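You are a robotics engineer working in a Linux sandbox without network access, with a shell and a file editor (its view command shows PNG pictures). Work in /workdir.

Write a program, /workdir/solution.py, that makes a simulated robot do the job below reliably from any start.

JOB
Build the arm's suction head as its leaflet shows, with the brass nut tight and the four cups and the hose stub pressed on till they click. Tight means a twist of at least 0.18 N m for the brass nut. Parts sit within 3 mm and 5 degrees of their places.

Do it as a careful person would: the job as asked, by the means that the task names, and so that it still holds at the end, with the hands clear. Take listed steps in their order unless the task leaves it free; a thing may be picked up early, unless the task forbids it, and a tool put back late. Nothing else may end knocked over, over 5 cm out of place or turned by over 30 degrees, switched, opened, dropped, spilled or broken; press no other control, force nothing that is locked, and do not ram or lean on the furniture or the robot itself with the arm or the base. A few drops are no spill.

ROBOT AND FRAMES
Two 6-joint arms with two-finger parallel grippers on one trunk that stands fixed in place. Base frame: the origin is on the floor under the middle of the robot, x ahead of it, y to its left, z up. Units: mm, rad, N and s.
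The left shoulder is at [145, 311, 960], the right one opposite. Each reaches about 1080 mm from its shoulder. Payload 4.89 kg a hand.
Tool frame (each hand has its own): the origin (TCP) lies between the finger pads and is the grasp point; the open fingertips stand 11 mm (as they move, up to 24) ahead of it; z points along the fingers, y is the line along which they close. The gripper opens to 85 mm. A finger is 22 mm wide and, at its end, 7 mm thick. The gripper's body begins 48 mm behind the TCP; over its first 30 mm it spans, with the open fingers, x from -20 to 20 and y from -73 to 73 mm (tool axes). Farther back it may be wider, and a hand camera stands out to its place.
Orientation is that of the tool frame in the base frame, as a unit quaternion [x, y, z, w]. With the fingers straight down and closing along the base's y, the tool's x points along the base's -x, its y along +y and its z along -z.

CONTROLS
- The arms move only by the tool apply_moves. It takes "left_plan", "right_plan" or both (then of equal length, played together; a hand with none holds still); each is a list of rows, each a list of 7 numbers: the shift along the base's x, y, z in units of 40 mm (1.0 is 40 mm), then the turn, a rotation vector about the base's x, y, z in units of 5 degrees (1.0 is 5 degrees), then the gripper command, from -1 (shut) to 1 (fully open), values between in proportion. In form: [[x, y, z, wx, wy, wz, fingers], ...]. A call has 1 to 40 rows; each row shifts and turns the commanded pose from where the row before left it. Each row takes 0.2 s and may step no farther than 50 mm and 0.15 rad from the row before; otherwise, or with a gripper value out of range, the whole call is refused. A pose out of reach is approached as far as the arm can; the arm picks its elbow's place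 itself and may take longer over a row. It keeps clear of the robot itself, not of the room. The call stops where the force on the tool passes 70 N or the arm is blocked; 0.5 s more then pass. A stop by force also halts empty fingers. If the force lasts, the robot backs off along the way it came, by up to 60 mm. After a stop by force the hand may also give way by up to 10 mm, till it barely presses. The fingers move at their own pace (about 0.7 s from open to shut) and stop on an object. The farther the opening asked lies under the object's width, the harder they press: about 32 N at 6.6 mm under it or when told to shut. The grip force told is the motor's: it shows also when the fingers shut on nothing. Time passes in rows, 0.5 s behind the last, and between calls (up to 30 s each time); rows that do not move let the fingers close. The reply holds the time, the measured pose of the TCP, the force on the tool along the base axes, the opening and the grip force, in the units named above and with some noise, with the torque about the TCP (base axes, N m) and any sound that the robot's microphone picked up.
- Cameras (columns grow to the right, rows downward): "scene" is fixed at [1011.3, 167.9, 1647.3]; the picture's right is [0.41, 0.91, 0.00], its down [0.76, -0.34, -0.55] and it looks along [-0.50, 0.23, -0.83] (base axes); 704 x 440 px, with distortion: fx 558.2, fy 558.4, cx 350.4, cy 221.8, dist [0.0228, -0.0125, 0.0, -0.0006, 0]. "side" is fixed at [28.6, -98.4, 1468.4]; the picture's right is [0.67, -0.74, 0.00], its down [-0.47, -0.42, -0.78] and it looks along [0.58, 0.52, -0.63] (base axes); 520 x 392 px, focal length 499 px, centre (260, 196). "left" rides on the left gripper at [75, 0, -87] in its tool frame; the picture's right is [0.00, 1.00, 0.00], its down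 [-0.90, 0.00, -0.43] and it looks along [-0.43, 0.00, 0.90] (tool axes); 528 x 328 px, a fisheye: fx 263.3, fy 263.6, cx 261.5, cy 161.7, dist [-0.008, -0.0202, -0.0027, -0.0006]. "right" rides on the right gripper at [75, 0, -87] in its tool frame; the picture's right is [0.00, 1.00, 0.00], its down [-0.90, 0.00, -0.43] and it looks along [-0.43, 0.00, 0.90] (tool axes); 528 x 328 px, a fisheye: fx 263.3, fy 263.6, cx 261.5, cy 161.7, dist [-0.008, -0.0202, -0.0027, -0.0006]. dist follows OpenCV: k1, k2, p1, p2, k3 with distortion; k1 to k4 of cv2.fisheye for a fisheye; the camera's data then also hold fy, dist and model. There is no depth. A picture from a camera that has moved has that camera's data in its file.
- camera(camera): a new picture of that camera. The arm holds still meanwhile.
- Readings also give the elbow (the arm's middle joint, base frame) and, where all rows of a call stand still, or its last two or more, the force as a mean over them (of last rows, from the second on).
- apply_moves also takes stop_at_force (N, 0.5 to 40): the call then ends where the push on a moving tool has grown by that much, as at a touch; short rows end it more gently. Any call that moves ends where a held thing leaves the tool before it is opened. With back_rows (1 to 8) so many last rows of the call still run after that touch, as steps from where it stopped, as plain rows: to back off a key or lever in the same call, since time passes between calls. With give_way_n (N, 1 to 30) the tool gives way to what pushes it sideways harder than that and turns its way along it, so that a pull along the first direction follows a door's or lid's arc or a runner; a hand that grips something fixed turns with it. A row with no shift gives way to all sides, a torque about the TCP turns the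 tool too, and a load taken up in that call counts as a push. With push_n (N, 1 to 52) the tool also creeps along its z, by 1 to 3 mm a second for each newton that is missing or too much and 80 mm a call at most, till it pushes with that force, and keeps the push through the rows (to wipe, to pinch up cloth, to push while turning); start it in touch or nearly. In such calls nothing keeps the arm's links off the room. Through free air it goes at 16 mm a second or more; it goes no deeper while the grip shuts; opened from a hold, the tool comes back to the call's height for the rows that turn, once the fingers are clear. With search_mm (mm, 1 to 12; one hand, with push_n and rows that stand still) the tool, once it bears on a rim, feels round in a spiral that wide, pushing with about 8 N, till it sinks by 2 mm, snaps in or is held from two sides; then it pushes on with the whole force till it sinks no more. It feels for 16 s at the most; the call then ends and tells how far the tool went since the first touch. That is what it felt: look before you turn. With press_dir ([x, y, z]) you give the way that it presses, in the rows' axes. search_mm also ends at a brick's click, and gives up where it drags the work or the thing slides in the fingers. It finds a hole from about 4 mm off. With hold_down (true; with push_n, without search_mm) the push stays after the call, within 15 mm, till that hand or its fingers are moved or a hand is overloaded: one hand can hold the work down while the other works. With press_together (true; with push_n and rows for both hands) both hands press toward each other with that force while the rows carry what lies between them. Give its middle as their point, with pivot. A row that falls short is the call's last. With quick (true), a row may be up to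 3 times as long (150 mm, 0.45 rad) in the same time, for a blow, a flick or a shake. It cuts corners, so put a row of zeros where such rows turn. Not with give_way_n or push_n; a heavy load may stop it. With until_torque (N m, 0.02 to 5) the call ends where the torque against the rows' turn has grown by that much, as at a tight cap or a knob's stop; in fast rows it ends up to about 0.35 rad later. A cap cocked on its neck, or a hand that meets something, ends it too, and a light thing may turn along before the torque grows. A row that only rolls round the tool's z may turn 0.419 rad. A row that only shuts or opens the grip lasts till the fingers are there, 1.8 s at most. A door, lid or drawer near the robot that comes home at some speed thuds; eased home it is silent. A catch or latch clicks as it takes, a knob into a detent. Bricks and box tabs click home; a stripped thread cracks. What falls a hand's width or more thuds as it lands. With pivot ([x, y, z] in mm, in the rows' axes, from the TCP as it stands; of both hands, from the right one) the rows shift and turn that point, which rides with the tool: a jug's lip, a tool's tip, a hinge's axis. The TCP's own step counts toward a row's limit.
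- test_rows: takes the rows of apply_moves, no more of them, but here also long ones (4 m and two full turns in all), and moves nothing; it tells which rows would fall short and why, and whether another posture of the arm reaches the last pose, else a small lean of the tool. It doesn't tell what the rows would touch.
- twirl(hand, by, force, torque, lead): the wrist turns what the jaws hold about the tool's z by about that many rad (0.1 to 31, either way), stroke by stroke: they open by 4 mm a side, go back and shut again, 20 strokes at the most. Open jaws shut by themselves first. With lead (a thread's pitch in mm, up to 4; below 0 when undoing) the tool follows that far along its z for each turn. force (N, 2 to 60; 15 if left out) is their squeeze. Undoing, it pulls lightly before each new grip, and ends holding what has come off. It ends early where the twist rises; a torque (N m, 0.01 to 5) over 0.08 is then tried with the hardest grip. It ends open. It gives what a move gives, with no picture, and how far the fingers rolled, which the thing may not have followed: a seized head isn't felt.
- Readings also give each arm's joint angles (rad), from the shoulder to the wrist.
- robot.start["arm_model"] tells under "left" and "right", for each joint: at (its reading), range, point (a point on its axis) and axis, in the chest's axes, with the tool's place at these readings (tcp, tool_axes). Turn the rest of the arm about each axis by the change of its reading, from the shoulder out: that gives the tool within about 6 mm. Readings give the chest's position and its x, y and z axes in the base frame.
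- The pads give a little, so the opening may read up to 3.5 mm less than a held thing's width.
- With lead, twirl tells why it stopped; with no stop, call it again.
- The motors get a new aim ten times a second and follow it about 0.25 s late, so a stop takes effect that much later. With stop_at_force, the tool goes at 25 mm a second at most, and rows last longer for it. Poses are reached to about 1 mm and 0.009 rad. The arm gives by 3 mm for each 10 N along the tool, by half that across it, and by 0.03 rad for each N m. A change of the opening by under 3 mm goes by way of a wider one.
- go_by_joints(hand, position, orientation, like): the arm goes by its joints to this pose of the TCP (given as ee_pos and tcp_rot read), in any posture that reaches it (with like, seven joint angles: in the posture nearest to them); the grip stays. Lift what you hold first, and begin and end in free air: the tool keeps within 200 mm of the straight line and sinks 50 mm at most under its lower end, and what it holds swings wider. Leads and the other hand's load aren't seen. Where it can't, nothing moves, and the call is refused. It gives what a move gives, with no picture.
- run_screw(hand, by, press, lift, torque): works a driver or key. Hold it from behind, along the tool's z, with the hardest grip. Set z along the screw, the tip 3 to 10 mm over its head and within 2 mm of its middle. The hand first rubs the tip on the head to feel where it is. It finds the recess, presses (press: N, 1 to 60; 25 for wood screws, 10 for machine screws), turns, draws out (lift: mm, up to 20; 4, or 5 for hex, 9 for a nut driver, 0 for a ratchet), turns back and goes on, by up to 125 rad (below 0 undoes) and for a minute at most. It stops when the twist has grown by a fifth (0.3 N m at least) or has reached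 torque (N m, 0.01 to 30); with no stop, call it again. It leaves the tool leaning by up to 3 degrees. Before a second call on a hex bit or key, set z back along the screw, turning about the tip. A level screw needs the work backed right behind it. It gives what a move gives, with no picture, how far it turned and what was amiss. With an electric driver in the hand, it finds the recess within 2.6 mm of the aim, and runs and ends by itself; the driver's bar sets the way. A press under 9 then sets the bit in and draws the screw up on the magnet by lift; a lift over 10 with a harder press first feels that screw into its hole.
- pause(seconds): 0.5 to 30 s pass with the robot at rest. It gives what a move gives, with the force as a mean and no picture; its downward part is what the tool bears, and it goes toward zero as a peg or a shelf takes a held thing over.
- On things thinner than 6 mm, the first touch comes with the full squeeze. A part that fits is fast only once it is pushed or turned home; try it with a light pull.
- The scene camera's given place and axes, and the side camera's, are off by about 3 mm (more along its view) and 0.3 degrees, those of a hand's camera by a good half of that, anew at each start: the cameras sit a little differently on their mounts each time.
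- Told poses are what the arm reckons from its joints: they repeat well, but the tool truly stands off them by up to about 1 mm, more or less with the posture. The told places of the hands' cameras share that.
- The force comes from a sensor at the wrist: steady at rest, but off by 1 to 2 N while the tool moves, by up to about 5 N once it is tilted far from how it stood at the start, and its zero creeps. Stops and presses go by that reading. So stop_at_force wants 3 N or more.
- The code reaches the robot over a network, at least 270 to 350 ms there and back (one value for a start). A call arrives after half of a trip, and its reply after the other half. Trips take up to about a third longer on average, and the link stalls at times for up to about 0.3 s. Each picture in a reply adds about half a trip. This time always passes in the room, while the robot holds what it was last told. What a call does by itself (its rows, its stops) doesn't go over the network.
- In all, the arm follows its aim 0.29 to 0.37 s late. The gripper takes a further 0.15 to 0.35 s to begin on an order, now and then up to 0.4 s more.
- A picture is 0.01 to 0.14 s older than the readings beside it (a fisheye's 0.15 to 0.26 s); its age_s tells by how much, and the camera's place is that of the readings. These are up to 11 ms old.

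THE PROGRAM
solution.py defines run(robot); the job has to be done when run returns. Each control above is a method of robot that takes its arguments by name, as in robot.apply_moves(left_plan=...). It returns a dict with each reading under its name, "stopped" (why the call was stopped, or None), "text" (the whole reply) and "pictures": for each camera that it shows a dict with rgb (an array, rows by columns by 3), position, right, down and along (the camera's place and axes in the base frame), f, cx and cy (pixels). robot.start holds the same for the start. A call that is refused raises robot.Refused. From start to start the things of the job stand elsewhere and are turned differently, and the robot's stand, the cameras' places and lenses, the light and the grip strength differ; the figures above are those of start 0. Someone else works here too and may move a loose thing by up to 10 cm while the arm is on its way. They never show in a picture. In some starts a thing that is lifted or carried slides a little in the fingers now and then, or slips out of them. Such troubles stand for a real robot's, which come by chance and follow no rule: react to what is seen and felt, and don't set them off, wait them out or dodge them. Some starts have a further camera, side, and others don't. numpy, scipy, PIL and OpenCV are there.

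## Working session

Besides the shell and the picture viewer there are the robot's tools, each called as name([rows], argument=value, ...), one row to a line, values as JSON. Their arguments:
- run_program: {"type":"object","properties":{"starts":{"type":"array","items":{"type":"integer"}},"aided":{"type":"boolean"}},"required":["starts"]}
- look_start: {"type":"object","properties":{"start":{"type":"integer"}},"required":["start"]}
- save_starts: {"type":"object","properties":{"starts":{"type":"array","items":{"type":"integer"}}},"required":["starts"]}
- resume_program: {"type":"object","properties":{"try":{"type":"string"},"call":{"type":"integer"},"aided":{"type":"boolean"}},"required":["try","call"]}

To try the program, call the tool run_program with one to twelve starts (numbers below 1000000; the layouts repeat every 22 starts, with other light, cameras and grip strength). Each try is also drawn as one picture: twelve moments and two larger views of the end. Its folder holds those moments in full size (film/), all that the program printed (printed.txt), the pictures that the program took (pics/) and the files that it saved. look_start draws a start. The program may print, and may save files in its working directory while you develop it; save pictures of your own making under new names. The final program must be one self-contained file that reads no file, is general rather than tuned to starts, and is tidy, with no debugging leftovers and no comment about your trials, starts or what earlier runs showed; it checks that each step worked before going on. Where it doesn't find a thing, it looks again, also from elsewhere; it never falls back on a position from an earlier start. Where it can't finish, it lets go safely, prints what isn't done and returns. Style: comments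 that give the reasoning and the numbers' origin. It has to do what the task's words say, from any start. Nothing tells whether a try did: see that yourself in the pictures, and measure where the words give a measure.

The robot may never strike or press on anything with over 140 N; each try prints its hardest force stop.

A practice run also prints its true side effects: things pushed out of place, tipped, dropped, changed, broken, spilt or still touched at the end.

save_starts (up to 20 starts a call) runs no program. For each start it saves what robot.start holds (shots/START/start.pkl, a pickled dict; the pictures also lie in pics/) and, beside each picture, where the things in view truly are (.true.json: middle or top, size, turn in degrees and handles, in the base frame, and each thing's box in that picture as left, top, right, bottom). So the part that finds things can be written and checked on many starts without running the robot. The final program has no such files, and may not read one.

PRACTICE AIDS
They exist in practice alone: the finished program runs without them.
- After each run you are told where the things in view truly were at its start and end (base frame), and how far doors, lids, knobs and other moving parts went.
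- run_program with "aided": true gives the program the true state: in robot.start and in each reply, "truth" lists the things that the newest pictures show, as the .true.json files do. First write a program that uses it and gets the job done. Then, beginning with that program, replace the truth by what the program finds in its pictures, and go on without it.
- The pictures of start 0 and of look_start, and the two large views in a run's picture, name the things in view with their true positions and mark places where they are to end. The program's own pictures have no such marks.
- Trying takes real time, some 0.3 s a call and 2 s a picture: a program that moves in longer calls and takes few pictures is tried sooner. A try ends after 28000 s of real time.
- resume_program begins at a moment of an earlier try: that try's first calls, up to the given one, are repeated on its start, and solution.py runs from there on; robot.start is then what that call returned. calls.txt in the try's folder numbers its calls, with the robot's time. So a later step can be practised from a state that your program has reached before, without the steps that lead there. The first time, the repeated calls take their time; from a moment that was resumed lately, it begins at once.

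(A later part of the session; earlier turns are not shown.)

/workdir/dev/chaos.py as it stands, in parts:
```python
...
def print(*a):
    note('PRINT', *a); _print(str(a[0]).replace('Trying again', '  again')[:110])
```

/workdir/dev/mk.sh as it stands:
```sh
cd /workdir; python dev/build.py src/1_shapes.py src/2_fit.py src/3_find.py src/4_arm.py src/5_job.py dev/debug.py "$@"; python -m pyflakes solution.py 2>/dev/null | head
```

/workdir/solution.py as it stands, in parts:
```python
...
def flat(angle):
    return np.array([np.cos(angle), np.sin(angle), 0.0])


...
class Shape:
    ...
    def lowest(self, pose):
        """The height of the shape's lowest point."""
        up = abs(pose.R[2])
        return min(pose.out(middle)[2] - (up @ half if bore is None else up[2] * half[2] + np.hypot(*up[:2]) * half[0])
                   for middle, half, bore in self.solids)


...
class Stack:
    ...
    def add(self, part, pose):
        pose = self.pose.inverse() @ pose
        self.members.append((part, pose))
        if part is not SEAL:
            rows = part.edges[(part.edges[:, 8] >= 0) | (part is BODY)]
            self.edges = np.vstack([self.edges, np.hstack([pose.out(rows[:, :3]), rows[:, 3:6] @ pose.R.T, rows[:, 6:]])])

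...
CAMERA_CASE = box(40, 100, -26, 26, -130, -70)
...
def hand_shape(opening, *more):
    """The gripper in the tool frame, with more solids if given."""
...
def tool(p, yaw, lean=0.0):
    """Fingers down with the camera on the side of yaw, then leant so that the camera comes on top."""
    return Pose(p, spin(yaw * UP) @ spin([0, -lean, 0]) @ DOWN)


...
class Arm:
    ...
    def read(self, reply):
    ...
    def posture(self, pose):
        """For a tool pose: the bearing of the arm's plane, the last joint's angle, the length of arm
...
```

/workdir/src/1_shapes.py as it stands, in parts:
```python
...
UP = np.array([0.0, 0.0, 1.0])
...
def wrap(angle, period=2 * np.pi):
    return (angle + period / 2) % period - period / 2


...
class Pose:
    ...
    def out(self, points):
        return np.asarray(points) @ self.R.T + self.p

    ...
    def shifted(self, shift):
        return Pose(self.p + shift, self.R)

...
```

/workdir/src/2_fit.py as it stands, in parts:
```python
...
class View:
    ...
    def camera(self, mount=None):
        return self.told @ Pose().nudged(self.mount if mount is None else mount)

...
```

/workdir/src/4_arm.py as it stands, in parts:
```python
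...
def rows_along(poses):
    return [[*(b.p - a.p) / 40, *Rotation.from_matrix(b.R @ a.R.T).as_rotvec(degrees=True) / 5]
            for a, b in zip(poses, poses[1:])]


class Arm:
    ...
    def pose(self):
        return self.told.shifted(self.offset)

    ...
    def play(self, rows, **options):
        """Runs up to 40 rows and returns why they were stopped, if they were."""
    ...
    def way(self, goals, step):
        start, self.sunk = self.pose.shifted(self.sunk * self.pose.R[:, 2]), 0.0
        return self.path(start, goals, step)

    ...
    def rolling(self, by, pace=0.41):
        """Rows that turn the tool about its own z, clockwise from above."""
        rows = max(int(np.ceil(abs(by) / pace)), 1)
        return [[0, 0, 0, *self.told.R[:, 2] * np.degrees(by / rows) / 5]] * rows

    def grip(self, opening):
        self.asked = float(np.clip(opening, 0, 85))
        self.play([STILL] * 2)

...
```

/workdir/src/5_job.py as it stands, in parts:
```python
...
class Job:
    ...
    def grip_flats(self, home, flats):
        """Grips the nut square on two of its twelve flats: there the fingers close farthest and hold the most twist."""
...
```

```bash
cd /workdir; cat dev/explib.py; for r in 039_start3 040_start3 042_start3 044_start10; do echo "== $r"; cut -c1-150 runs/$r/printed.txt | head -24; done; grep -l "twirl" runs/*/solution.py | head
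```

```text
import numpy as np, cv2, pickle
from scipy.spatial.transform import Rotation as Rot
CAMP=np.array([75.,0,-87])
def down(yaw):
    "tool straight down; its x axis (camera side) points along azimuth yaw (deg)"
    a=np.radians(yaw); x=np.array([np.cos(a),np.sin(a),0]); z=np.array([0,0,-1.]); 
    return Rot.from_matrix(np.stack([x,np.cross(z,x),z],1))
class X:
    def __init__(s,robot):
        s.robot=robot; s.r=dict(robot.start); s.g={'left':1.0,'right':1.0}; s.n=0; s.shots=[]
    def up(s,r):
        s.r={**s.r,**r}; return r
    def pose(s,h):
        return np.array(s.r[h+'_ee_pos']),Rot.from_quat(s.r[h+'_tcp_rot'])
    def move(s,h,p,R=None,g=None,step=40,hold=0,**kw):
        if g is not None: s.g[h]=g
        p0,R0=s.pose(h)
        if R is None: R=R0
        d=np.array(p)-p0; w=(R*R0.inv()).as_rotvec()
        n=int(max(1,np.ceil(np.linalg.norm(d)/step),np.ceil(np.linalg.norm(w)/0.13)))
        rows=[list(d/n/40)+list(np.degrees(w)/n/5)+[s.g[h]]]*n+[[0]*6+[s.g[h]]]*hold
        return s.up(s.robot.apply_moves(**{h+'_plan':rows},**kw))
    def shot(s,h,tag=''):
        r=s.up(s.robot.camera(camera=h))
        d=dict(r['pictures'][h]); d['tag']=tag; d['hand']=h
        if h in('left','right'):
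            d['tcp']=s.r[h+'_ee_pos']; d['q']=s.r[h+'_tcp_rot']; d['width']=s.r[h+'_width']; d['joints']=s.r[h+'_joint angles']; d['text']=r['text']
        d['truth']=r.get('truth')
        s.shots.append(d); return d
    def save(s,name='shots.pkl'):
        pickle.dump(s.shots,open(name,'wb'))
    def camlook(s,h,pos,along,dn,tag=''):
        along=np.array(along,float); along/=np.linalg.norm(along)
        dn=np.array(dn,float); dn-=along*(dn@along); dn/=np.linalg.norm(dn)
        Cw=np.stack([np.cross(dn,along),dn,along],1)
        Ct=np.array([[0,1,0],[-0.902,0,-0.4318],[-0.4318,0,0.902]]).T
        R=Rot.from_matrix(Cw@Ct.T)
        s.move(h,np.array(pos)-R.apply(CAMP),R,hold=2)
        return s.shot(h,tag)
== 039_start3
start y 5.3 T 0.01 Fz -0.4 z 855.7 w 28.8 rel -159.0 body 22.0 
 y 140.2 T 0.04 Fz 6.7 z 854.7 w 28.8 rel -24.0 body 22.0 
 y 134.2 T 0.03 Fz 8.8 z 854.7 w 28.8 rel -30.0 body 22.0 
 y 128.4 T 0.03 Fz 8.8 z 854.6 w 28.8 rel -36.0 body 22.0 
 y 122.4 T 0.02 Fz 8.3 z 854.6 w 28.8 rel -41.0 body 22.0 
 y 116.2 T 0.04 Fz 8.5 z 854.4 w 28.5 rel -47.0 body 22.0 
 y 110.4 T 0.04 Fz 7.6 z 854.4 w 28.5 rel -53.0 body 22.0 
 y 104.2 T 0.02 Fz 8.6 z 854.3 w 28.5 rel -58.0 body 22.0 
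 y 98.2 T 0.0 Fz 6.6 z 854.2 w 28.5 rel -64.0 body 22.0 
 y 92.4 T 0.03 Fz 8.5 z 854.1 w 28.5 rel -67.0 body 22.0 
 y 86.5 T 0.04 Fz 8.4 z 854.0 w 28.5 rel -73.0 body 22.0 
 y 80.3 T 0.04 Fz 8.3 z 853.9 w 28.0 rel -79.0 body 22.0 
 y 74.3 T 0.02 Fz 8.9 z 853.9 w 28.0 rel -85.0 body 22.0 
 y 68.2 T 0.04 Fz 8.7 z 853.9 w 28.0 rel -91.0 body 22.0 
 y 62.5 T 0.04 Fz 6.3 z 853.8 w 28.0 rel -96.0 body 22.0 
 y 56.3 T 0.0 Fz 8.8 z 853.7 w 28.0 rel -102.0 body 22.0 
 y 50.6 T 0.05 Fz 8.4 z 853.7 w 28.0 rel -108.0 body 22.0 
regrip y 50.4 T -0.05 Fz 17.6 z 854.5 w 28.0 rel -108.0 body 22.0 
 y 47.4 T 0.01 Fz 18.0 z 853.9 w 28.0 rel -110.0 body 22.0 
 y 44.4 T 0.04 Fz 16.9 z 853.6 w 28.0 rel -113.0 body 22.0 
 y 41.4 T 0.04 Fz 16.7 z 853.2 w 28.0 rel -116.0 body 22.0 
 y 38.3 T 0.03 Fz 17.9 z 852.8 w 28.0 rel -119.0 body 22.0 
regrip y 38.3 T 0.0 Fz 18.5 z 848.9 w 28.0 rel -119.0 body 22.0 
 y 35.5 T 0.11 Fz 18.4 z 848.8 w 28.0 rel -121.0 body 22.0 
== 040_start3
start y 5.3 T 0.01 Fz -0.4 z 855.7 w 28.8 rel -159.0 body 22.0 
 y 50.6 T 0.04 Fz 8.2 z 854.3 w 28.8 rel -114.0 body 22.0 
regrip y -159.8 T 0.03 Fz 0.5 z 856.3 w 28.8 rel -114.0 body 22.0 
push y -160.0 T -0.01 Fz 15.5 z 854.8 w 28.0 rel 0 body 0 
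 y -161.4 T 0.04 Fz 17.4 z 854.6 w 28.0 rel -109.0 body 22.0 
 y -163.6 T 0.04 Fz 17.5 z 853.7 w 28.0 rel -111.0 body 22.0 
 y -165.6 T 0.04 Fz 19.4 z 853.3 w 28.0 rel -113.0 body 22.0 
 y -167.5 T 0.06 Fz 19.9 z 852.8 w 28.0 rel -114.0 body 22.0 
push y -167.5 T 0.01 Fz 18.0 z 856.9 w 28.0 rel 0 body 0 
 y -169.4 T 0.04 Fz 18.8 z 856.2 w 28.0 rel -116.0 body 22.0 
 y -171.4 T 0.05 Fz 17.7 z 856.0 w 28.0 rel -118.0 body 22.0 
 y -173.3 T 0.06 Fz 18.4 z 854.9 w 28.0 rel -120.0 body 22.0 
 y -175.3 T 0.14 Fz 17.8 z 854.7 w 28.0 rel -122.0 body 22.0 
push y -175.4 T 0.03 Fz 18.9 z 856.2 w 28.0 rel 0 body 0 
 y -177.3 T 0.2 Fz 18.0 z 855.3 w 28.0 rel -123.0 body 22.0 
 y -179.3 T 0.19 Fz 18.4 z 854.8 w 28.5 rel -124.0 body 22.0 
 y 178.9 T 0.24 Fz 17.7 z 854.4 w 28.5 rel -125.0 body 22.0 
 y 176.9 T 0.26 Fz 19.4 z 854.1 w 28.5 rel -127.0 body 22.0 
push y 176.6 T 0.17 Fz 18.8 z 856.6 w 28.5 rel 0 body 0 
 y 174.8 T 0.23 Fz 18.8 z 856.4 w 28.5 rel -129.0 body 22.0 
 y 172.7 T 0.24 Fz 18.4 z 855.5 w 28.5 rel -131.0 body 22.0 
 y 170.9 T 0.27 Fz 18.0 z 855.4 w 28.5 rel -133.0 body 22.0 
 y 169.1 T 0.25 Fz 18.2 z 855.0 w 28.5 rel -134.0 body 22.0 
push y 168.7 T 0.18 Fz 18.0 z 857.1 w 28.5 rel 0 body 0 
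== 042_start3
start y 5.3 T 0.01 Fz -0.4 z 855.7 w 28.8 rel -159.0 body 22.0 
 y 50.6 T 0.04 Fz 8.4 z 854.3 w 28.8 rel -114.0 body 22.0 
regrip y -39.8 T 0.01 Fz 0.5 z 855.7 w 28.8 rel -113.0 body 22.0 
[ 379.5  480.4 1060.1] (np.float64(0.6126914212084924), np.float64(-0.0014359600206823439), np.float64(422.44811995775456)) (np.float64(-0.61890103019
the left arm was stopped in row 3 (left hand): the arm was blocked; the commanded pose is now the measured one t: 430.4
left_ee_pos: [643.1, -61.5, 807.2]
left_tcp_rot: [0.828, -0.017, 0.56, 0.012]
left_contact_force: [-1.6, 1.0, 2.8]
left_ft_torque: [0.0, 0.3, -0.05]
left_width: 0.0
left_finger_force: 35.7
left_joint angles: [0.693, 1.065, 0.0, 1.655, 3.822, 2.169, -2.864]
left_elbow: [341.9, 177.0, 1165.9]
right_ee_pos: [777.2, -66.7, 855.7]
right_tcp_rot: [0.94, -0.34, 0.008, -0.004]
right_contact_force: [-0.7, -0.2, -0.4]
right_ft_torque: [0.03, 0.0, 0.01]
right_width: 28.5
right_finger_force: 43.7
right_joint angles: [0.29, 0.85, 0.0, 1.098, 1.967, 1.573, -2.157]
right_elbow: [364.1, -321.8, 1239.9]
left joints allow a turn about the tool's z of: [0.175, -5.934]
the left forearm leant on something, up to 27 N
chest position: [-0.1, 0.1, 959.9]
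== 044_start10
start y 169.3 T 0.03 Fz 0.3 z 854.3 w 28.0 rel -64.0 body 39.0 STOP stopped in row 10 
regrip y -70.1 T 0.03 Fz 0.6 z 856.4 w 28.0 rel -64.0 body 39.0 
push 3 y -70.1 T 0.02 Fz 3.2 z 856.4 w 28.0 rel 0 body 0 
 y -72.6 T 0.14 Fz 3.1 z 856.3 w 28.0 rel 0 body 0 
 y -75.0 T 0.15 Fz 4.0 z 856.3 w 28.0 rel 0 body 0 
 y -77.5 T 0.14 Fz 3.1 z 856.3 w 28.0 rel 0 body 0 
 y -80.0 T 0.13 Fz 3.7 z 856.2 w 28.0 rel 0 body 0 
 y -82.6 T 0.09 Fz 0.9 z 856.2 w 28.0 rel -64.0 body 28.0 
push 6 y -82.6 T 0.03 Fz 6.6 z 858.0 w 28.0 rel 0 body 0 
 y -84.9 T 0.16 Fz 7.3 z 857.9 w 28.0 rel 0 body 0 
 y -87.4 T 0.17 Fz 5.6 z 857.7 w 28.0 rel 0 body 0 
 y -90.0 T 0.06 Fz 5.2 z 857.6 w 28.5 rel 0 body 0 
 y -92.5 T 0.13 Fz 5.6 z 857.5 w 28.5 rel -65.0 body 20.0 
push 8 y -92.5 T 0.07 Fz 9.8 z 858.2 w 28.0 rel 0 body 0 
 y -94.6 T 0.15 Fz 7.0 z 858.1 w 28.5 rel 0 body 0 
 y -97.3 T 0.17 Fz 6.5 z 857.7 w 28.5 rel 0 body 0 
 y -100.0 T 0.19 Fz 7.0 z 857.4 w 28.5 rel 0 body 0 
 y -102.5 T 0.13 Fz 6.3 z 857.0 w 28.5 rel -67.0 body 13.0 
push 10 y -98.9 T 0.02 Fz 9.4 z 856.6 w 28.0 rel 0 body 0 
 y -101.0 T 0.17 Fz 9.0 z 855.9 w 28.0 rel 0 body 0 
 y -103.2 T 0.18 Fz 7.3 z 855.5 w 28.5 rel 0 body 0 
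 y -106.0 T 0.2 Fz 9.2 z 855.2 w 28.5 rel 0 body 0 
 y -108.2 T 0.17 Fz 8.9 z 854.7 w 28.5 rel -68.0 body 9.0 
push 10 y -104.7 T 0.09 Fz 7.7 z 856.3 w 28.0 rel 0 body 0 
runs/012_start0/solution.py
runs/013_start0/solution.py
runs/020_start22/solution.py
runs/021_start22/solution.py
runs/021_start7/solution.py
runs/022_start22/solution.py
runs/023_start22/solution.py
```

```bash
cd /workdir; cat dev/nutexp2.py | head -40; grep -n "until_torque" -B2 runs/037_start3/log.txt | tail -9 | cut -c1-140; head -3 runs/040_start3/calls.txt; grep -n "resum" -ri runs/040_start3/calls.txt | head -2
```

```text
def hold(robot,head,bearing,lean=68,force=22):
    robot.start.setdefault('arm_model',{'left':{'point':[[60,420,-30]]}})
    h=Arm(robot,'left'); h.asked=0
    pose=tool((0,0,0),np.radians(bearing)+np.pi,np.radians(lean))
    tip=np.array(head)+38*flat(np.radians(bearing))+11*UP
    pose=pose.shifted(tip-pose.out([-11,0,24]))
    back=flat(np.radians(bearing))
    h.go(pose.shifted(130*back+200*UP),pose.shifted(60*back+25*UP),pose.shifted(10*UP),step=30)
    print('touch',h.feel(-20*UP,8),h.pose.p-pose.p,h.force)
    for _ in range(3): h.play([[0,0,-max(force-h.force[2],0)*0.1/40,0,0,0],STILL]); print(h.force)
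    return h
382:#196 t=402 r n=15 {'push_n': 8, 'until_torque': 0.08} p=[777.6, -66.5, 853.4] y=28 F=[-0.1, -0.1, 0.5] T=-0.07 w=28.0 stopped in row 15 
--
386-#199 t=408 r n=2  p=[777.4, -66.1, 856.4] y=119 F=[-0.4, -0.5, -0.4] T=0.01 w=28.0 
387-#200 t=409 r n=3 {'push_n': 17} p=[777.4, -66.1, 856.4] y=119 F=[-4.2, -2.0, 18.0] T=0.01 w=28.0 
388:#201 t=410 r n=8 {'push_n': 17, 'until_torque': np.float64(0.28)} p=[777.6, -66.0, 855.5] y=115 F=[-0.3, -0.3, 0.6] T=-0.06 w=28.0 stopp
--
392-#204 t=415 r n=2  p=[777.6, -66.0, 855.5] y=115 F=[0.4, -0.3, -0.5] T=0.02 w=28.0 
393-#205 t=417 r n=3 {'push_n': 17} p=[777.7, -65.9, 855.5] y=115 F=[-7.1, -3.2, 18.9] T=0.04 w=28.0 
394:#206 t=419 r n=8 {'push_n': 17, 'until_torque': np.float64(0.26)} p=[778.4, -65.5, 855.3] y=109 F=[-0.1, -0.6, 0.2] T=-0.01 w=28.5 stopp
1 7.8 s apply_moves
2 11.3 s apply_moves
3 11.6 s camera
```

```bash
cd /workdir; cat > dev/nutexp4.py <<'EOF'

import types
def note(*a): pass
def run(robot):
    robot.start.setdefault('arm_model',{'left':{'point':[[60,420,-30]]},'right':{'point':[[60,-420,-30]]}})
    arm=Arm(robot,'right'); arm.asked=0
    def say(tag):
        T=robot.camera(camera='scene')['truth']; T=T['things'] if isinstance(T,dict) else T
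        d={o['name']:o['yaw'] for o in T}; b=d.get('head body',np.nan)
        print(tag,'y %.1f T %.2f Fz %.0f z %.1f w %.1f'%(np.degrees(arm.pose.yaw),arm.twist,arm.force[2],arm.pose.p[2],arm.opening),'rel',wrap(d.get('brass nut',np.nan)-b,360),'x',wrap(d.get('nozzle cross',np.nan)-b,90),'b',b)
    def regrip():
        arm.grip(37); arm.play(rows_along(arm.way([arm.pose.shifted((856-arm.pose.p[2])*UP)],45))); arm.grip(0)
    say('start')
    arm.play(arm.rolling(np.radians(315)),push_n=8); say('stroke')
    arm.grip(37); arm.play(arm.rolling(-np.radians(150))); regrip()
    for push,n,deg in ((2,8,2),(17,4,2.5),(17,4,2.5),(17,4,2.5),(2,3,-2.5),(8,3,-2.5),(17,4,-2.5),(17,4,-2.5),(17,4,-2.5),(17,3,-2.5)):
        regrip(); arm.push(push)
        for k in range(n):
            arm.play(arm.rolling(np.radians(deg),0.022),push_n=push); say(f'p{push} {deg}')
EOF
python dev/build.py src/1_shapes.py src/2_fit.py src/3_find.py src/4_arm.py dev/nutexp4.py
```

```text
(no output)
```

resume_program(try="037_start3", call=195, aided=true)

```text
start 3: the program ran to its end; ended at 548 s after 130 calls; force stops 0; side effects: head nut is still touched; picture: runs/051_start3/film.png
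truly, at the start (base frame, mm): head body middle [791.0, -62.0, 787.0], turned 22.0 degrees; impeller middle [734.0, 48.0, 754.0], turned 83.0 degrees; pleated filter middle [800.0, 147.0, 752.0], turned 30.0 degrees; seal ring middle [568.0, 85.0, 744.0], turned -131.0 degrees; filter cover middle [520.0, -15.0, 754.0], turned 86.0 degrees; nozzle cross middle [676.0, 222.0, 750.0], turned -158.0 degrees; light ring middle [994.0, -4.0, 745.0], turned -126.0 degrees; brass nut middle [770.0, -222.0, 747.0], turned -127.0 degrees; suction cup middle [663.0, 20.0, 754.0], turned 147.0 degrees; suction cup middle [626.0, 130.0, 754.0], turned -70.0 degrees; suction cup middle [647.0, -188.0, 754.0], turned 29.0 degrees; suction cup middle [943.0, -87.0, 754.0], turned 150.0 degrees; hose stub middle [884.0, -134.0, 764.0], turned -24.0 degrees; yellow heat sink middle [891.0, -258.0, 748.0], turned -45.0 degrees; blue driver module middle [932.0, -299.0, 751.0], turned -45.0 degrees; red heat sink middle [942.0, -207.0, 748.0], turned -45.0 degrees
truly, at the end (base frame, mm): head body middle [797.0, -58.0, 787.0], turned 27.0 degrees; impeller middle [784.0, -63.0, 764.0], turned 98.0 degrees; pleated filter middle [785.0, -64.0, 790.0], turned 82.0 degrees; seal ring middle [785.0, -64.0, 774.0], turned 147.0 degrees; filter cover middle [784.0, -64.0, 792.0], turned 100.0 degrees; nozzle cross middle [785.0, -64.0, 816.0], turned -151.0 degrees; light ring middle [785.0, -64.0, 819.0], turned -30.0 degrees; brass nut middle [785.0, -64.0, 833.0], turned -81.0 degrees; suction cup middle [663.0, 20.0, 754.0], turned 147.0 degrees; suction cup middle [626.0, 130.0, 754.0], turned -70.0 degrees; suction cup middle [647.0, -188.0, 754.0], turned 29.0 degrees;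 suction cup middle [943.0, -87.0, 754.0], turned 150.0 degrees; hose stub middle [836.0, -37.0, 774.0], turned 55.0 degrees; red heat sink middle [942.0, -207.0, 748.0], turned -45.0 degrees; yellow heat sink middle [891.0, -258.0, 748.0], turned -45.0 degrees; purple heat sink middle [993.0, -156.0, 748.0], turned -45.0 degrees
p2 2 y -171.6 T 0.03 Fz 2 z 855.3 w 28.0 rel -120.0 x 1.0 b 22.0
p2 2 y -173.5 T 0.04 Fz 2 z 855.3 w 28.0 rel -122.0 x 1.0 b 22.0
p2 2 y -175.4 T 0.16 Fz 2 z 855.3 w 28.0 rel -123.0 x 1.0 b 22.0
p17 2.5 y -177.9 T 0.22 Fz 15 z 855.5 w 28.0 rel -124.0 x 0.0 b 22.0
p17 2.5 y 179.8 T 0.22 Fz 18 z 854.8 w 28.5 rel -125.0 x 0.0 b 22.0
p17 2.5 y 177.4 T 0.24 Fz 16 z 854.6 w 28.5 rel -126.0 x 0.0 b 21.0
p17 2.5 y 174.8 T 0.22 Fz 15 z 854.2 w 28.5 rel -128.0 x 0.0 b 20.0
p17 2.5 y 172.3 T 0.25 Fz 18 z 853.3 w 28.5 rel -129.0 x -1.0 b 19.0
p17 2.5 y 169.8 T 0.24 Fz 17 z 853.1 w 28.5 rel -131.0 x -1.0 b 19.0
p17 2.5 y 167.5 T 0.29 Fz 16 z 852.9 w 28.5 rel -133.0 x -2.0 b 19.0
p17 2.5 y 164.8 T 0.22 Fz 16 z 852.6 w 28.5 rel -135.0 x -1.0 b 18.0
p17 2.5 y 162.3 T 0.25 Fz 16 z 853.1 w 28.5 rel -136.0 x -2.0 b 17.0
p17 2.5 y 160.1 T 0.29 Fz 15 z 852.8 w 28.5 rel -137.0 x -2.0 b 15.0
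p17 2.5 y 157.3 T 0.29 Fz 17 z 852.7 w 28.5 rel -139.0 x -3.0 b 15.0
p17 2.5 y 155.0 T 0.38 Fz 17 z 852.6 w 28.5 rel -140.0 x -3.0 b 14.0
p2 -2.5 y 156.3 T -0.07 Fz 2 z 852.8 w 28.5 rel -140.0 x -2.0 b 14.0
p2 -2.5 y 159.3 T -0.09 Fz 2 z 852.8 w 28.0 rel -140.0 x -2.0 b 16.0
p2 -2.5 y 161.6 T -0.07 Fz 2 z 852.8 w 28.0 rel -140.0 x -2.0 b 18.0
p8 -2.5 y 163.7 T -0.16 Fz 8 z 856.7 w 28.0 rel -140.0 x -2.0 b 19.0
p8 -2.5 y 166.3 T -0.17 Fz 7 z 856.7 w 28.0 rel -140.0 x -3.0 b 21.0
p8 -2.5 y 169.0 T -0.16 Fz 7 z 856.6 w 28.0 rel -139.0 x -2.0 b 23.0
p17 -2.5 y 171.3 T -0.25 Fz 16 z 853.9 w 28.0 rel -138.0 x -1.0 b 23.0
p17 -2.5 y 173.7 T -0.21 Fz 16 z 853.8 w 28.5 rel -137.0 x -1.0 b 24.0
p17 -2.5 y 176.4 T -0.22 Fz 18 z 853.6 w 28.5 rel -135.0 x -1.0 b 24.0
p17 -2.5 y 178.8 T -0.19 Fz 16 z 853.4 w 28.5 rel -134.0 x -1.0 b 25.0
p17 -2.5 y -178.6 T -0.18 Fz 16 z 853.1 w 28.5 rel -131.0 x 0.0 b 25.0
p17 -2.5 y -176.3 T -0.20 Fz 16 z 852.9 w 28.5 rel -130.0 x -1.0 b 26.0
p17 -2.5 y -173.5 T -0.23 Fz 16 z 852.7 w 28.5 rel -127.0 x 0.0 b 26.0
p17 -2.5 y -171.2 T -0.20 Fz 16 z 852.7 w 28.5 rel -125.0 x 0.0 b 26.0
p17 -2.5 y -168.6 T -0.19 Fz 15 z 853.5 w 28.5 rel -122.0 x 1.0 b 26.0
p17 -2.5 y -166.2 T -0.17 Fz 15 z 853.4 w 28.5 rel -120.0 x 1.0 b 26.0
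p17 -2.5 y -163.9 T -0.17 Fz 18 z 852.9 w 28.5 rel -118.0 x 1.0 b 27.0
p17 -2.5 y -160.9 T -0.14 Fz 16 z 852.7 w 28.5 rel -115.0 x 1.0 b 27.0
p17 -2.5 y -158.6 T -0.14 Fz 15 z 853.3 w 28.5 rel -113.0 x 2.0 b 27.0
p17 -2.5 y -156.1 T -0.15 Fz 18 z 853.3 w 28.5 rel -110.0 x 2.0 b 27.0
p17 -2.5 y -153.6 T -0.14 Fz 16 z 853.0 w 28.0 rel -108.0 x 2.0 b 27.0
```

```bash
cd /workdir; cat > dev/nutexp5.py <<'EOF'

import types
def note(*a): pass
def run(robot):
    robot.start.setdefault('arm_model',{'left':{'point':[[60,420,-30]]},'right':{'point':[[60,-420,-30]]}})
    arm=Arm(robot,'right'); arm.asked=0
    job=Job.__new__(Job); job.builder=arm; job.load=types.SimpleNamespace(check=lambda:None)
    def state():
        T=robot.camera(camera='scene')['truth']; T=T['things'] if isinstance(T,dict) else T
        d={o['name']:o['yaw'] for o in T}; b=d.get('head body',np.nan)
        return 'rel %.0f x %.0f b %.0f'%(wrap(d.get('brass nut',np.nan)-b,360),wrap(d.get('nozzle cross',np.nan)-b,90),b)
    print('start',state())
    for push,pace,rows,n in PLAN:
        job.grip_flats(856.0,28.1); w=arm.opening
        arm.push(push); out=[]
        for k in range(n):
            arm.play(arm.rolling(pace*rows,pace+1e-6),push_n=push); out.append('%.2f/%.1f'%(arm.twist,arm.opening))
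        print('p',push,'pace',pace,'x',rows,'w',w,out,'z %.1f'%arm.pose.p[2],state())
    for push,pace,rows,lim in PEAK:
        job.grip_flats(856.0,28.1); arm.push(push); y=arm.pose.yaw; t0=arm.twist
        st=arm.play(arm.rolling(pace*rows,pace+1e-6),push_n=push,until_torque=lim)
        print('peak p',push,'pace',pace,'lim',lim,'t0',t0,bool(st),'turned %.1f'%np.degrees(wrap(y-arm.pose.yaw)),state())
    arm.grip(37)
PLAN=[(6,0.022,2,3),(8,0.022,2,3),(8,0.05,1,3),(8,0.1,1,2),(10,0.05,1,3),(10,0.1,1,2)]
PEAK=[(8,0.05,4,0.19),(8,0.05,4,0.22),(10,0.05,4,0.22),(10,0.12,2,0.22),(8,0.12,2,0.25),(10,0.3,1,0.25)]
EOF
python dev/build.py src/1_shapes.py src/2_fit.py src/3_find.py src/4_arm.py src/5_job.py dev/nutexp5.py
```

```text
(no output)
```

resume_program(try="050_start39", call=195, aided=true)

```text
start 39: the program ran to its end; ended at 549 s after 105 calls; force stops 0; side effects: none; picture: runs/052_start39/film.png
truly, at the start (base frame, mm): head body middle [791.0, -64.0, 787.0], turned -41.0 degrees; impeller middle [451.0, 31.0, 754.0], turned -114.0 degrees; pleated filter middle [867.0, -144.0, 752.0], turned -5.0 degrees; seal ring middle [619.0, 23.0, 744.0], turned 29.0 degrees; filter cover middle [936.0, -39.0, 754.0], turned -161.0 degrees; nozzle cross middle [590.0, 174.0, 750.0], turned 169.0 degrees; light ring middle [674.0, -156.0, 745.0], turned 155.0 degrees; brass nut middle [953.0, -152.0, 747.0], turned -5.0 degrees; suction cup middle [737.0, -191.0, 754.0], turned -33.0 degrees; suction cup middle [851.0, -287.0, 754.0], turned -12.0 degrees; suction cup middle [739.0, 62.0, 754.0], turned 147.0 degrees; suction cup middle [601.0, -91.0, 754.0], turned -39.0 degrees; hose stub middle [757.0, -291.0, 764.0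], turned 111.0 degrees
truly, at the end (base frame, mm): head body middle [775.0, -57.0, 787.0], turned -177.0 degrees; impeller middle [789.0, -56.0, 764.0], turned 109.0 degrees; pleated filter middle [788.0, -56.0, 790.0], turned -137.0 degrees; seal ring middle [788.0, -56.0, 774.0], turned -108.0 degrees; filter cover middle [789.0, -56.0, 792.0], turned 108.0 degrees; nozzle cross middle [789.0, -56.0, 816.0], turned 92.0 degrees; light ring middle [789.0, -56.0, 819.0], turned 2.0 degrees; brass nut middle [788.0, -56.0, 833.0], turned -63.0 degrees; suction cup middle [737.0, -191.0, 754.0], turned -33.0 degrees; suction cup middle [851.0, -287.0, 754.0], turned -12.0 degrees; suction cup middle [739.0, 62.0, 754.0], turned 147.0 degrees; suction cup middle [601.0, -91.0, 754.0], turned -39.0 degrees; hose stub middle [731.0, -59.0, 774.0], turned -6.0 degrees; suction head leaflet middle [924.0, 201.0, 873.0], turned -43.0 degrees; purple heat sink middle [993.0, -226.0, 748.0], turned -45.0 degrees; red heat sink middle [942.0, -277.0, 748.0], turned -45.0 degrees
start rel 121 x 2 b -82
p 6 pace 0.022 x 2 w 28.1 ['0.12/28.1', '0.17/28.1', '0.11/28.1'] z 855.3 rel 120 x 1 b -87
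p 8 pace 0.022 x 2 w 28.1 ['0.13/28.3', '0.18/28.3', '0.15/28.3'] z 854.6 rel 119 x 1 b -93
p 8 pace 0.05 x 1 w 28.3 ['0.15/28.3', '0.20/28.3', '0.12/28.3'] z 854.2 rel 118 x 0 b -100
p 8 pace 0.1 x 1 w 28.3 ['0.14/28.3', '0.14/28.3'] z 854.5 rel 118 x 1 b -111
p 10 pace 0.05 x 1 w 28.3 ['0.15/28.3', '0.16/28.3', '0.15/28.3'] z 854.4 rel 116 x 0 b -116
p 10 pace 0.1 x 1 w 28.3 ['0.13/28.8', '0.05/28.8'] z 852.3 rel 117 x 0 b -118
peak p 8 pace 0.05 lim 0.19 t0 0.05 False turned 11.5 rel 116 x 0 b -128
peak p 8 pace 0.05 lim 0.22 t0 0.06 False turned 11.2 rel 115 x -1 b -137
peak p 10 pace 0.05 lim 0.22 t0 0.07 False turned 11.3 rel 115 x 0 b -140
peak p 10 pace 0.12 lim 0.22 t0 0.08 False turned 13.6 rel 115 x -1 b -149
peak p 8 pace 0.12 lim 0.25 t0 0.01 False turned 13.3 rel 114 x -1 b -162
peak p 10 pace 0.3 lim 0.25 t0 -0.05 False turned 16.7 rel 114 x -1 b -177
```

```bash
cd /workdir; sh dev/mk.sh; cat > /tmp/r.py <<'EOF'
import glob, json, numpy as np, re, pickle
exec(open('/workdir/solution.py').read().split('import pickle, traceback')[0])
for s in range(22):
    f=glob.glob(f'/workdir/shots/{s}/pics/*scene*.true.json')
    if not f: continue
    T=json.load(open(f[0])); T=T['things'] if isinstance(T,dict) else T
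    b=[o for o in T if o['name']=='head body']
    if not b: continue
    c=np.array(b[0]['centre'][:2])-13.5*flat(np.radians(b[0]['yaw']))[:2]
    print(s,c.round(),'L %.0f R %.0f'%(np.hypot(*(c-[60,420])),np.hypot(*(c-[60,-420]))),end=' | ')
arm=Arm.__new__(Arm); arm.side=-1; arm.shoulder=np.array([60,-420,930.]); 
st=pickle.load(open('/workdir/shots/0/start.pkl','rb')); arm.shoulder=np.add(st['chest position'],st['arm_model']['right']['point'][0]); print(arm.shoulder)
for lean in (35,40,45,50,55):
    for d in range(1200,800,-5):
        c=np.append(arm.shoulder[:2]+d*flat(1.0)[:2],0); best=-99
        for beta in 1.0+np.pi+np.radians(np.arange(-30,31,7.5)):
            p=tool((0,0,0),beta,-np.radians(lean)); p=p.shifted(c+54*flat(beta)+775*UP-p.out([0,0,24]))
            best=max(best,min(arm.posture(p)[2],arm.posture(p.shifted(115*UP))[2]))
        if best>15: print(lean,d,'lowest',round(hand_shape(0,CAMERA_CASE).lowest(p)),arm.posture(p)[3][:,2].round()); break
EOF
python /tmp/r.py
```

```text
0 [522. 447.] L 463 R 982 | 1 [ 924. -135.] L 1026 R 910 | 2 [785. -52.] L 865 R 813 | 3 [778. -67.] L 868 R 800 | 4 [ 693. -116.] L 829 R 702 | 5 [847.  25.] L 880 R 904 | 6 [815. -54.] L 892 R 839 | 7 [671. 458.] L 612 R 1070 | 8 [ 630. -272.] L 896 R 589 | 9 [803. -84.] L 898 R 815 | 10 [605. 458.] L 547 R 1033 | 11 [ 718. -297.] L 974 R 669 | 12 [678. 569.] L 636 R 1167 | 13 [739. -55.] L 829 R 771 | 14 [775. -50.] L 856 R 805 | 15 [855. -29.] L 913 R 886 | 16 [761. -50.] L 844 R 793 | 17 [781. -55.] L 863 R 808 | 18 [727. -40.] L 811 R 768 | 19 [750. -70.] L 846 R 774 | 20 [ 457. -174.] L 714 R 467 | 21 [749. 450.] L 690 R 1109 | [  60.  -420.   959.8]
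35 1095 lowest 769 [993. 948. 948.]
40 1110 lowest 768 [979. 928. 928.]
45 1120 lowest 767 [963. 906. 906.]
50 1125 lowest 759 [946. 883. 883.]
55 1130 lowest 747 [928. 858. 858.]
```

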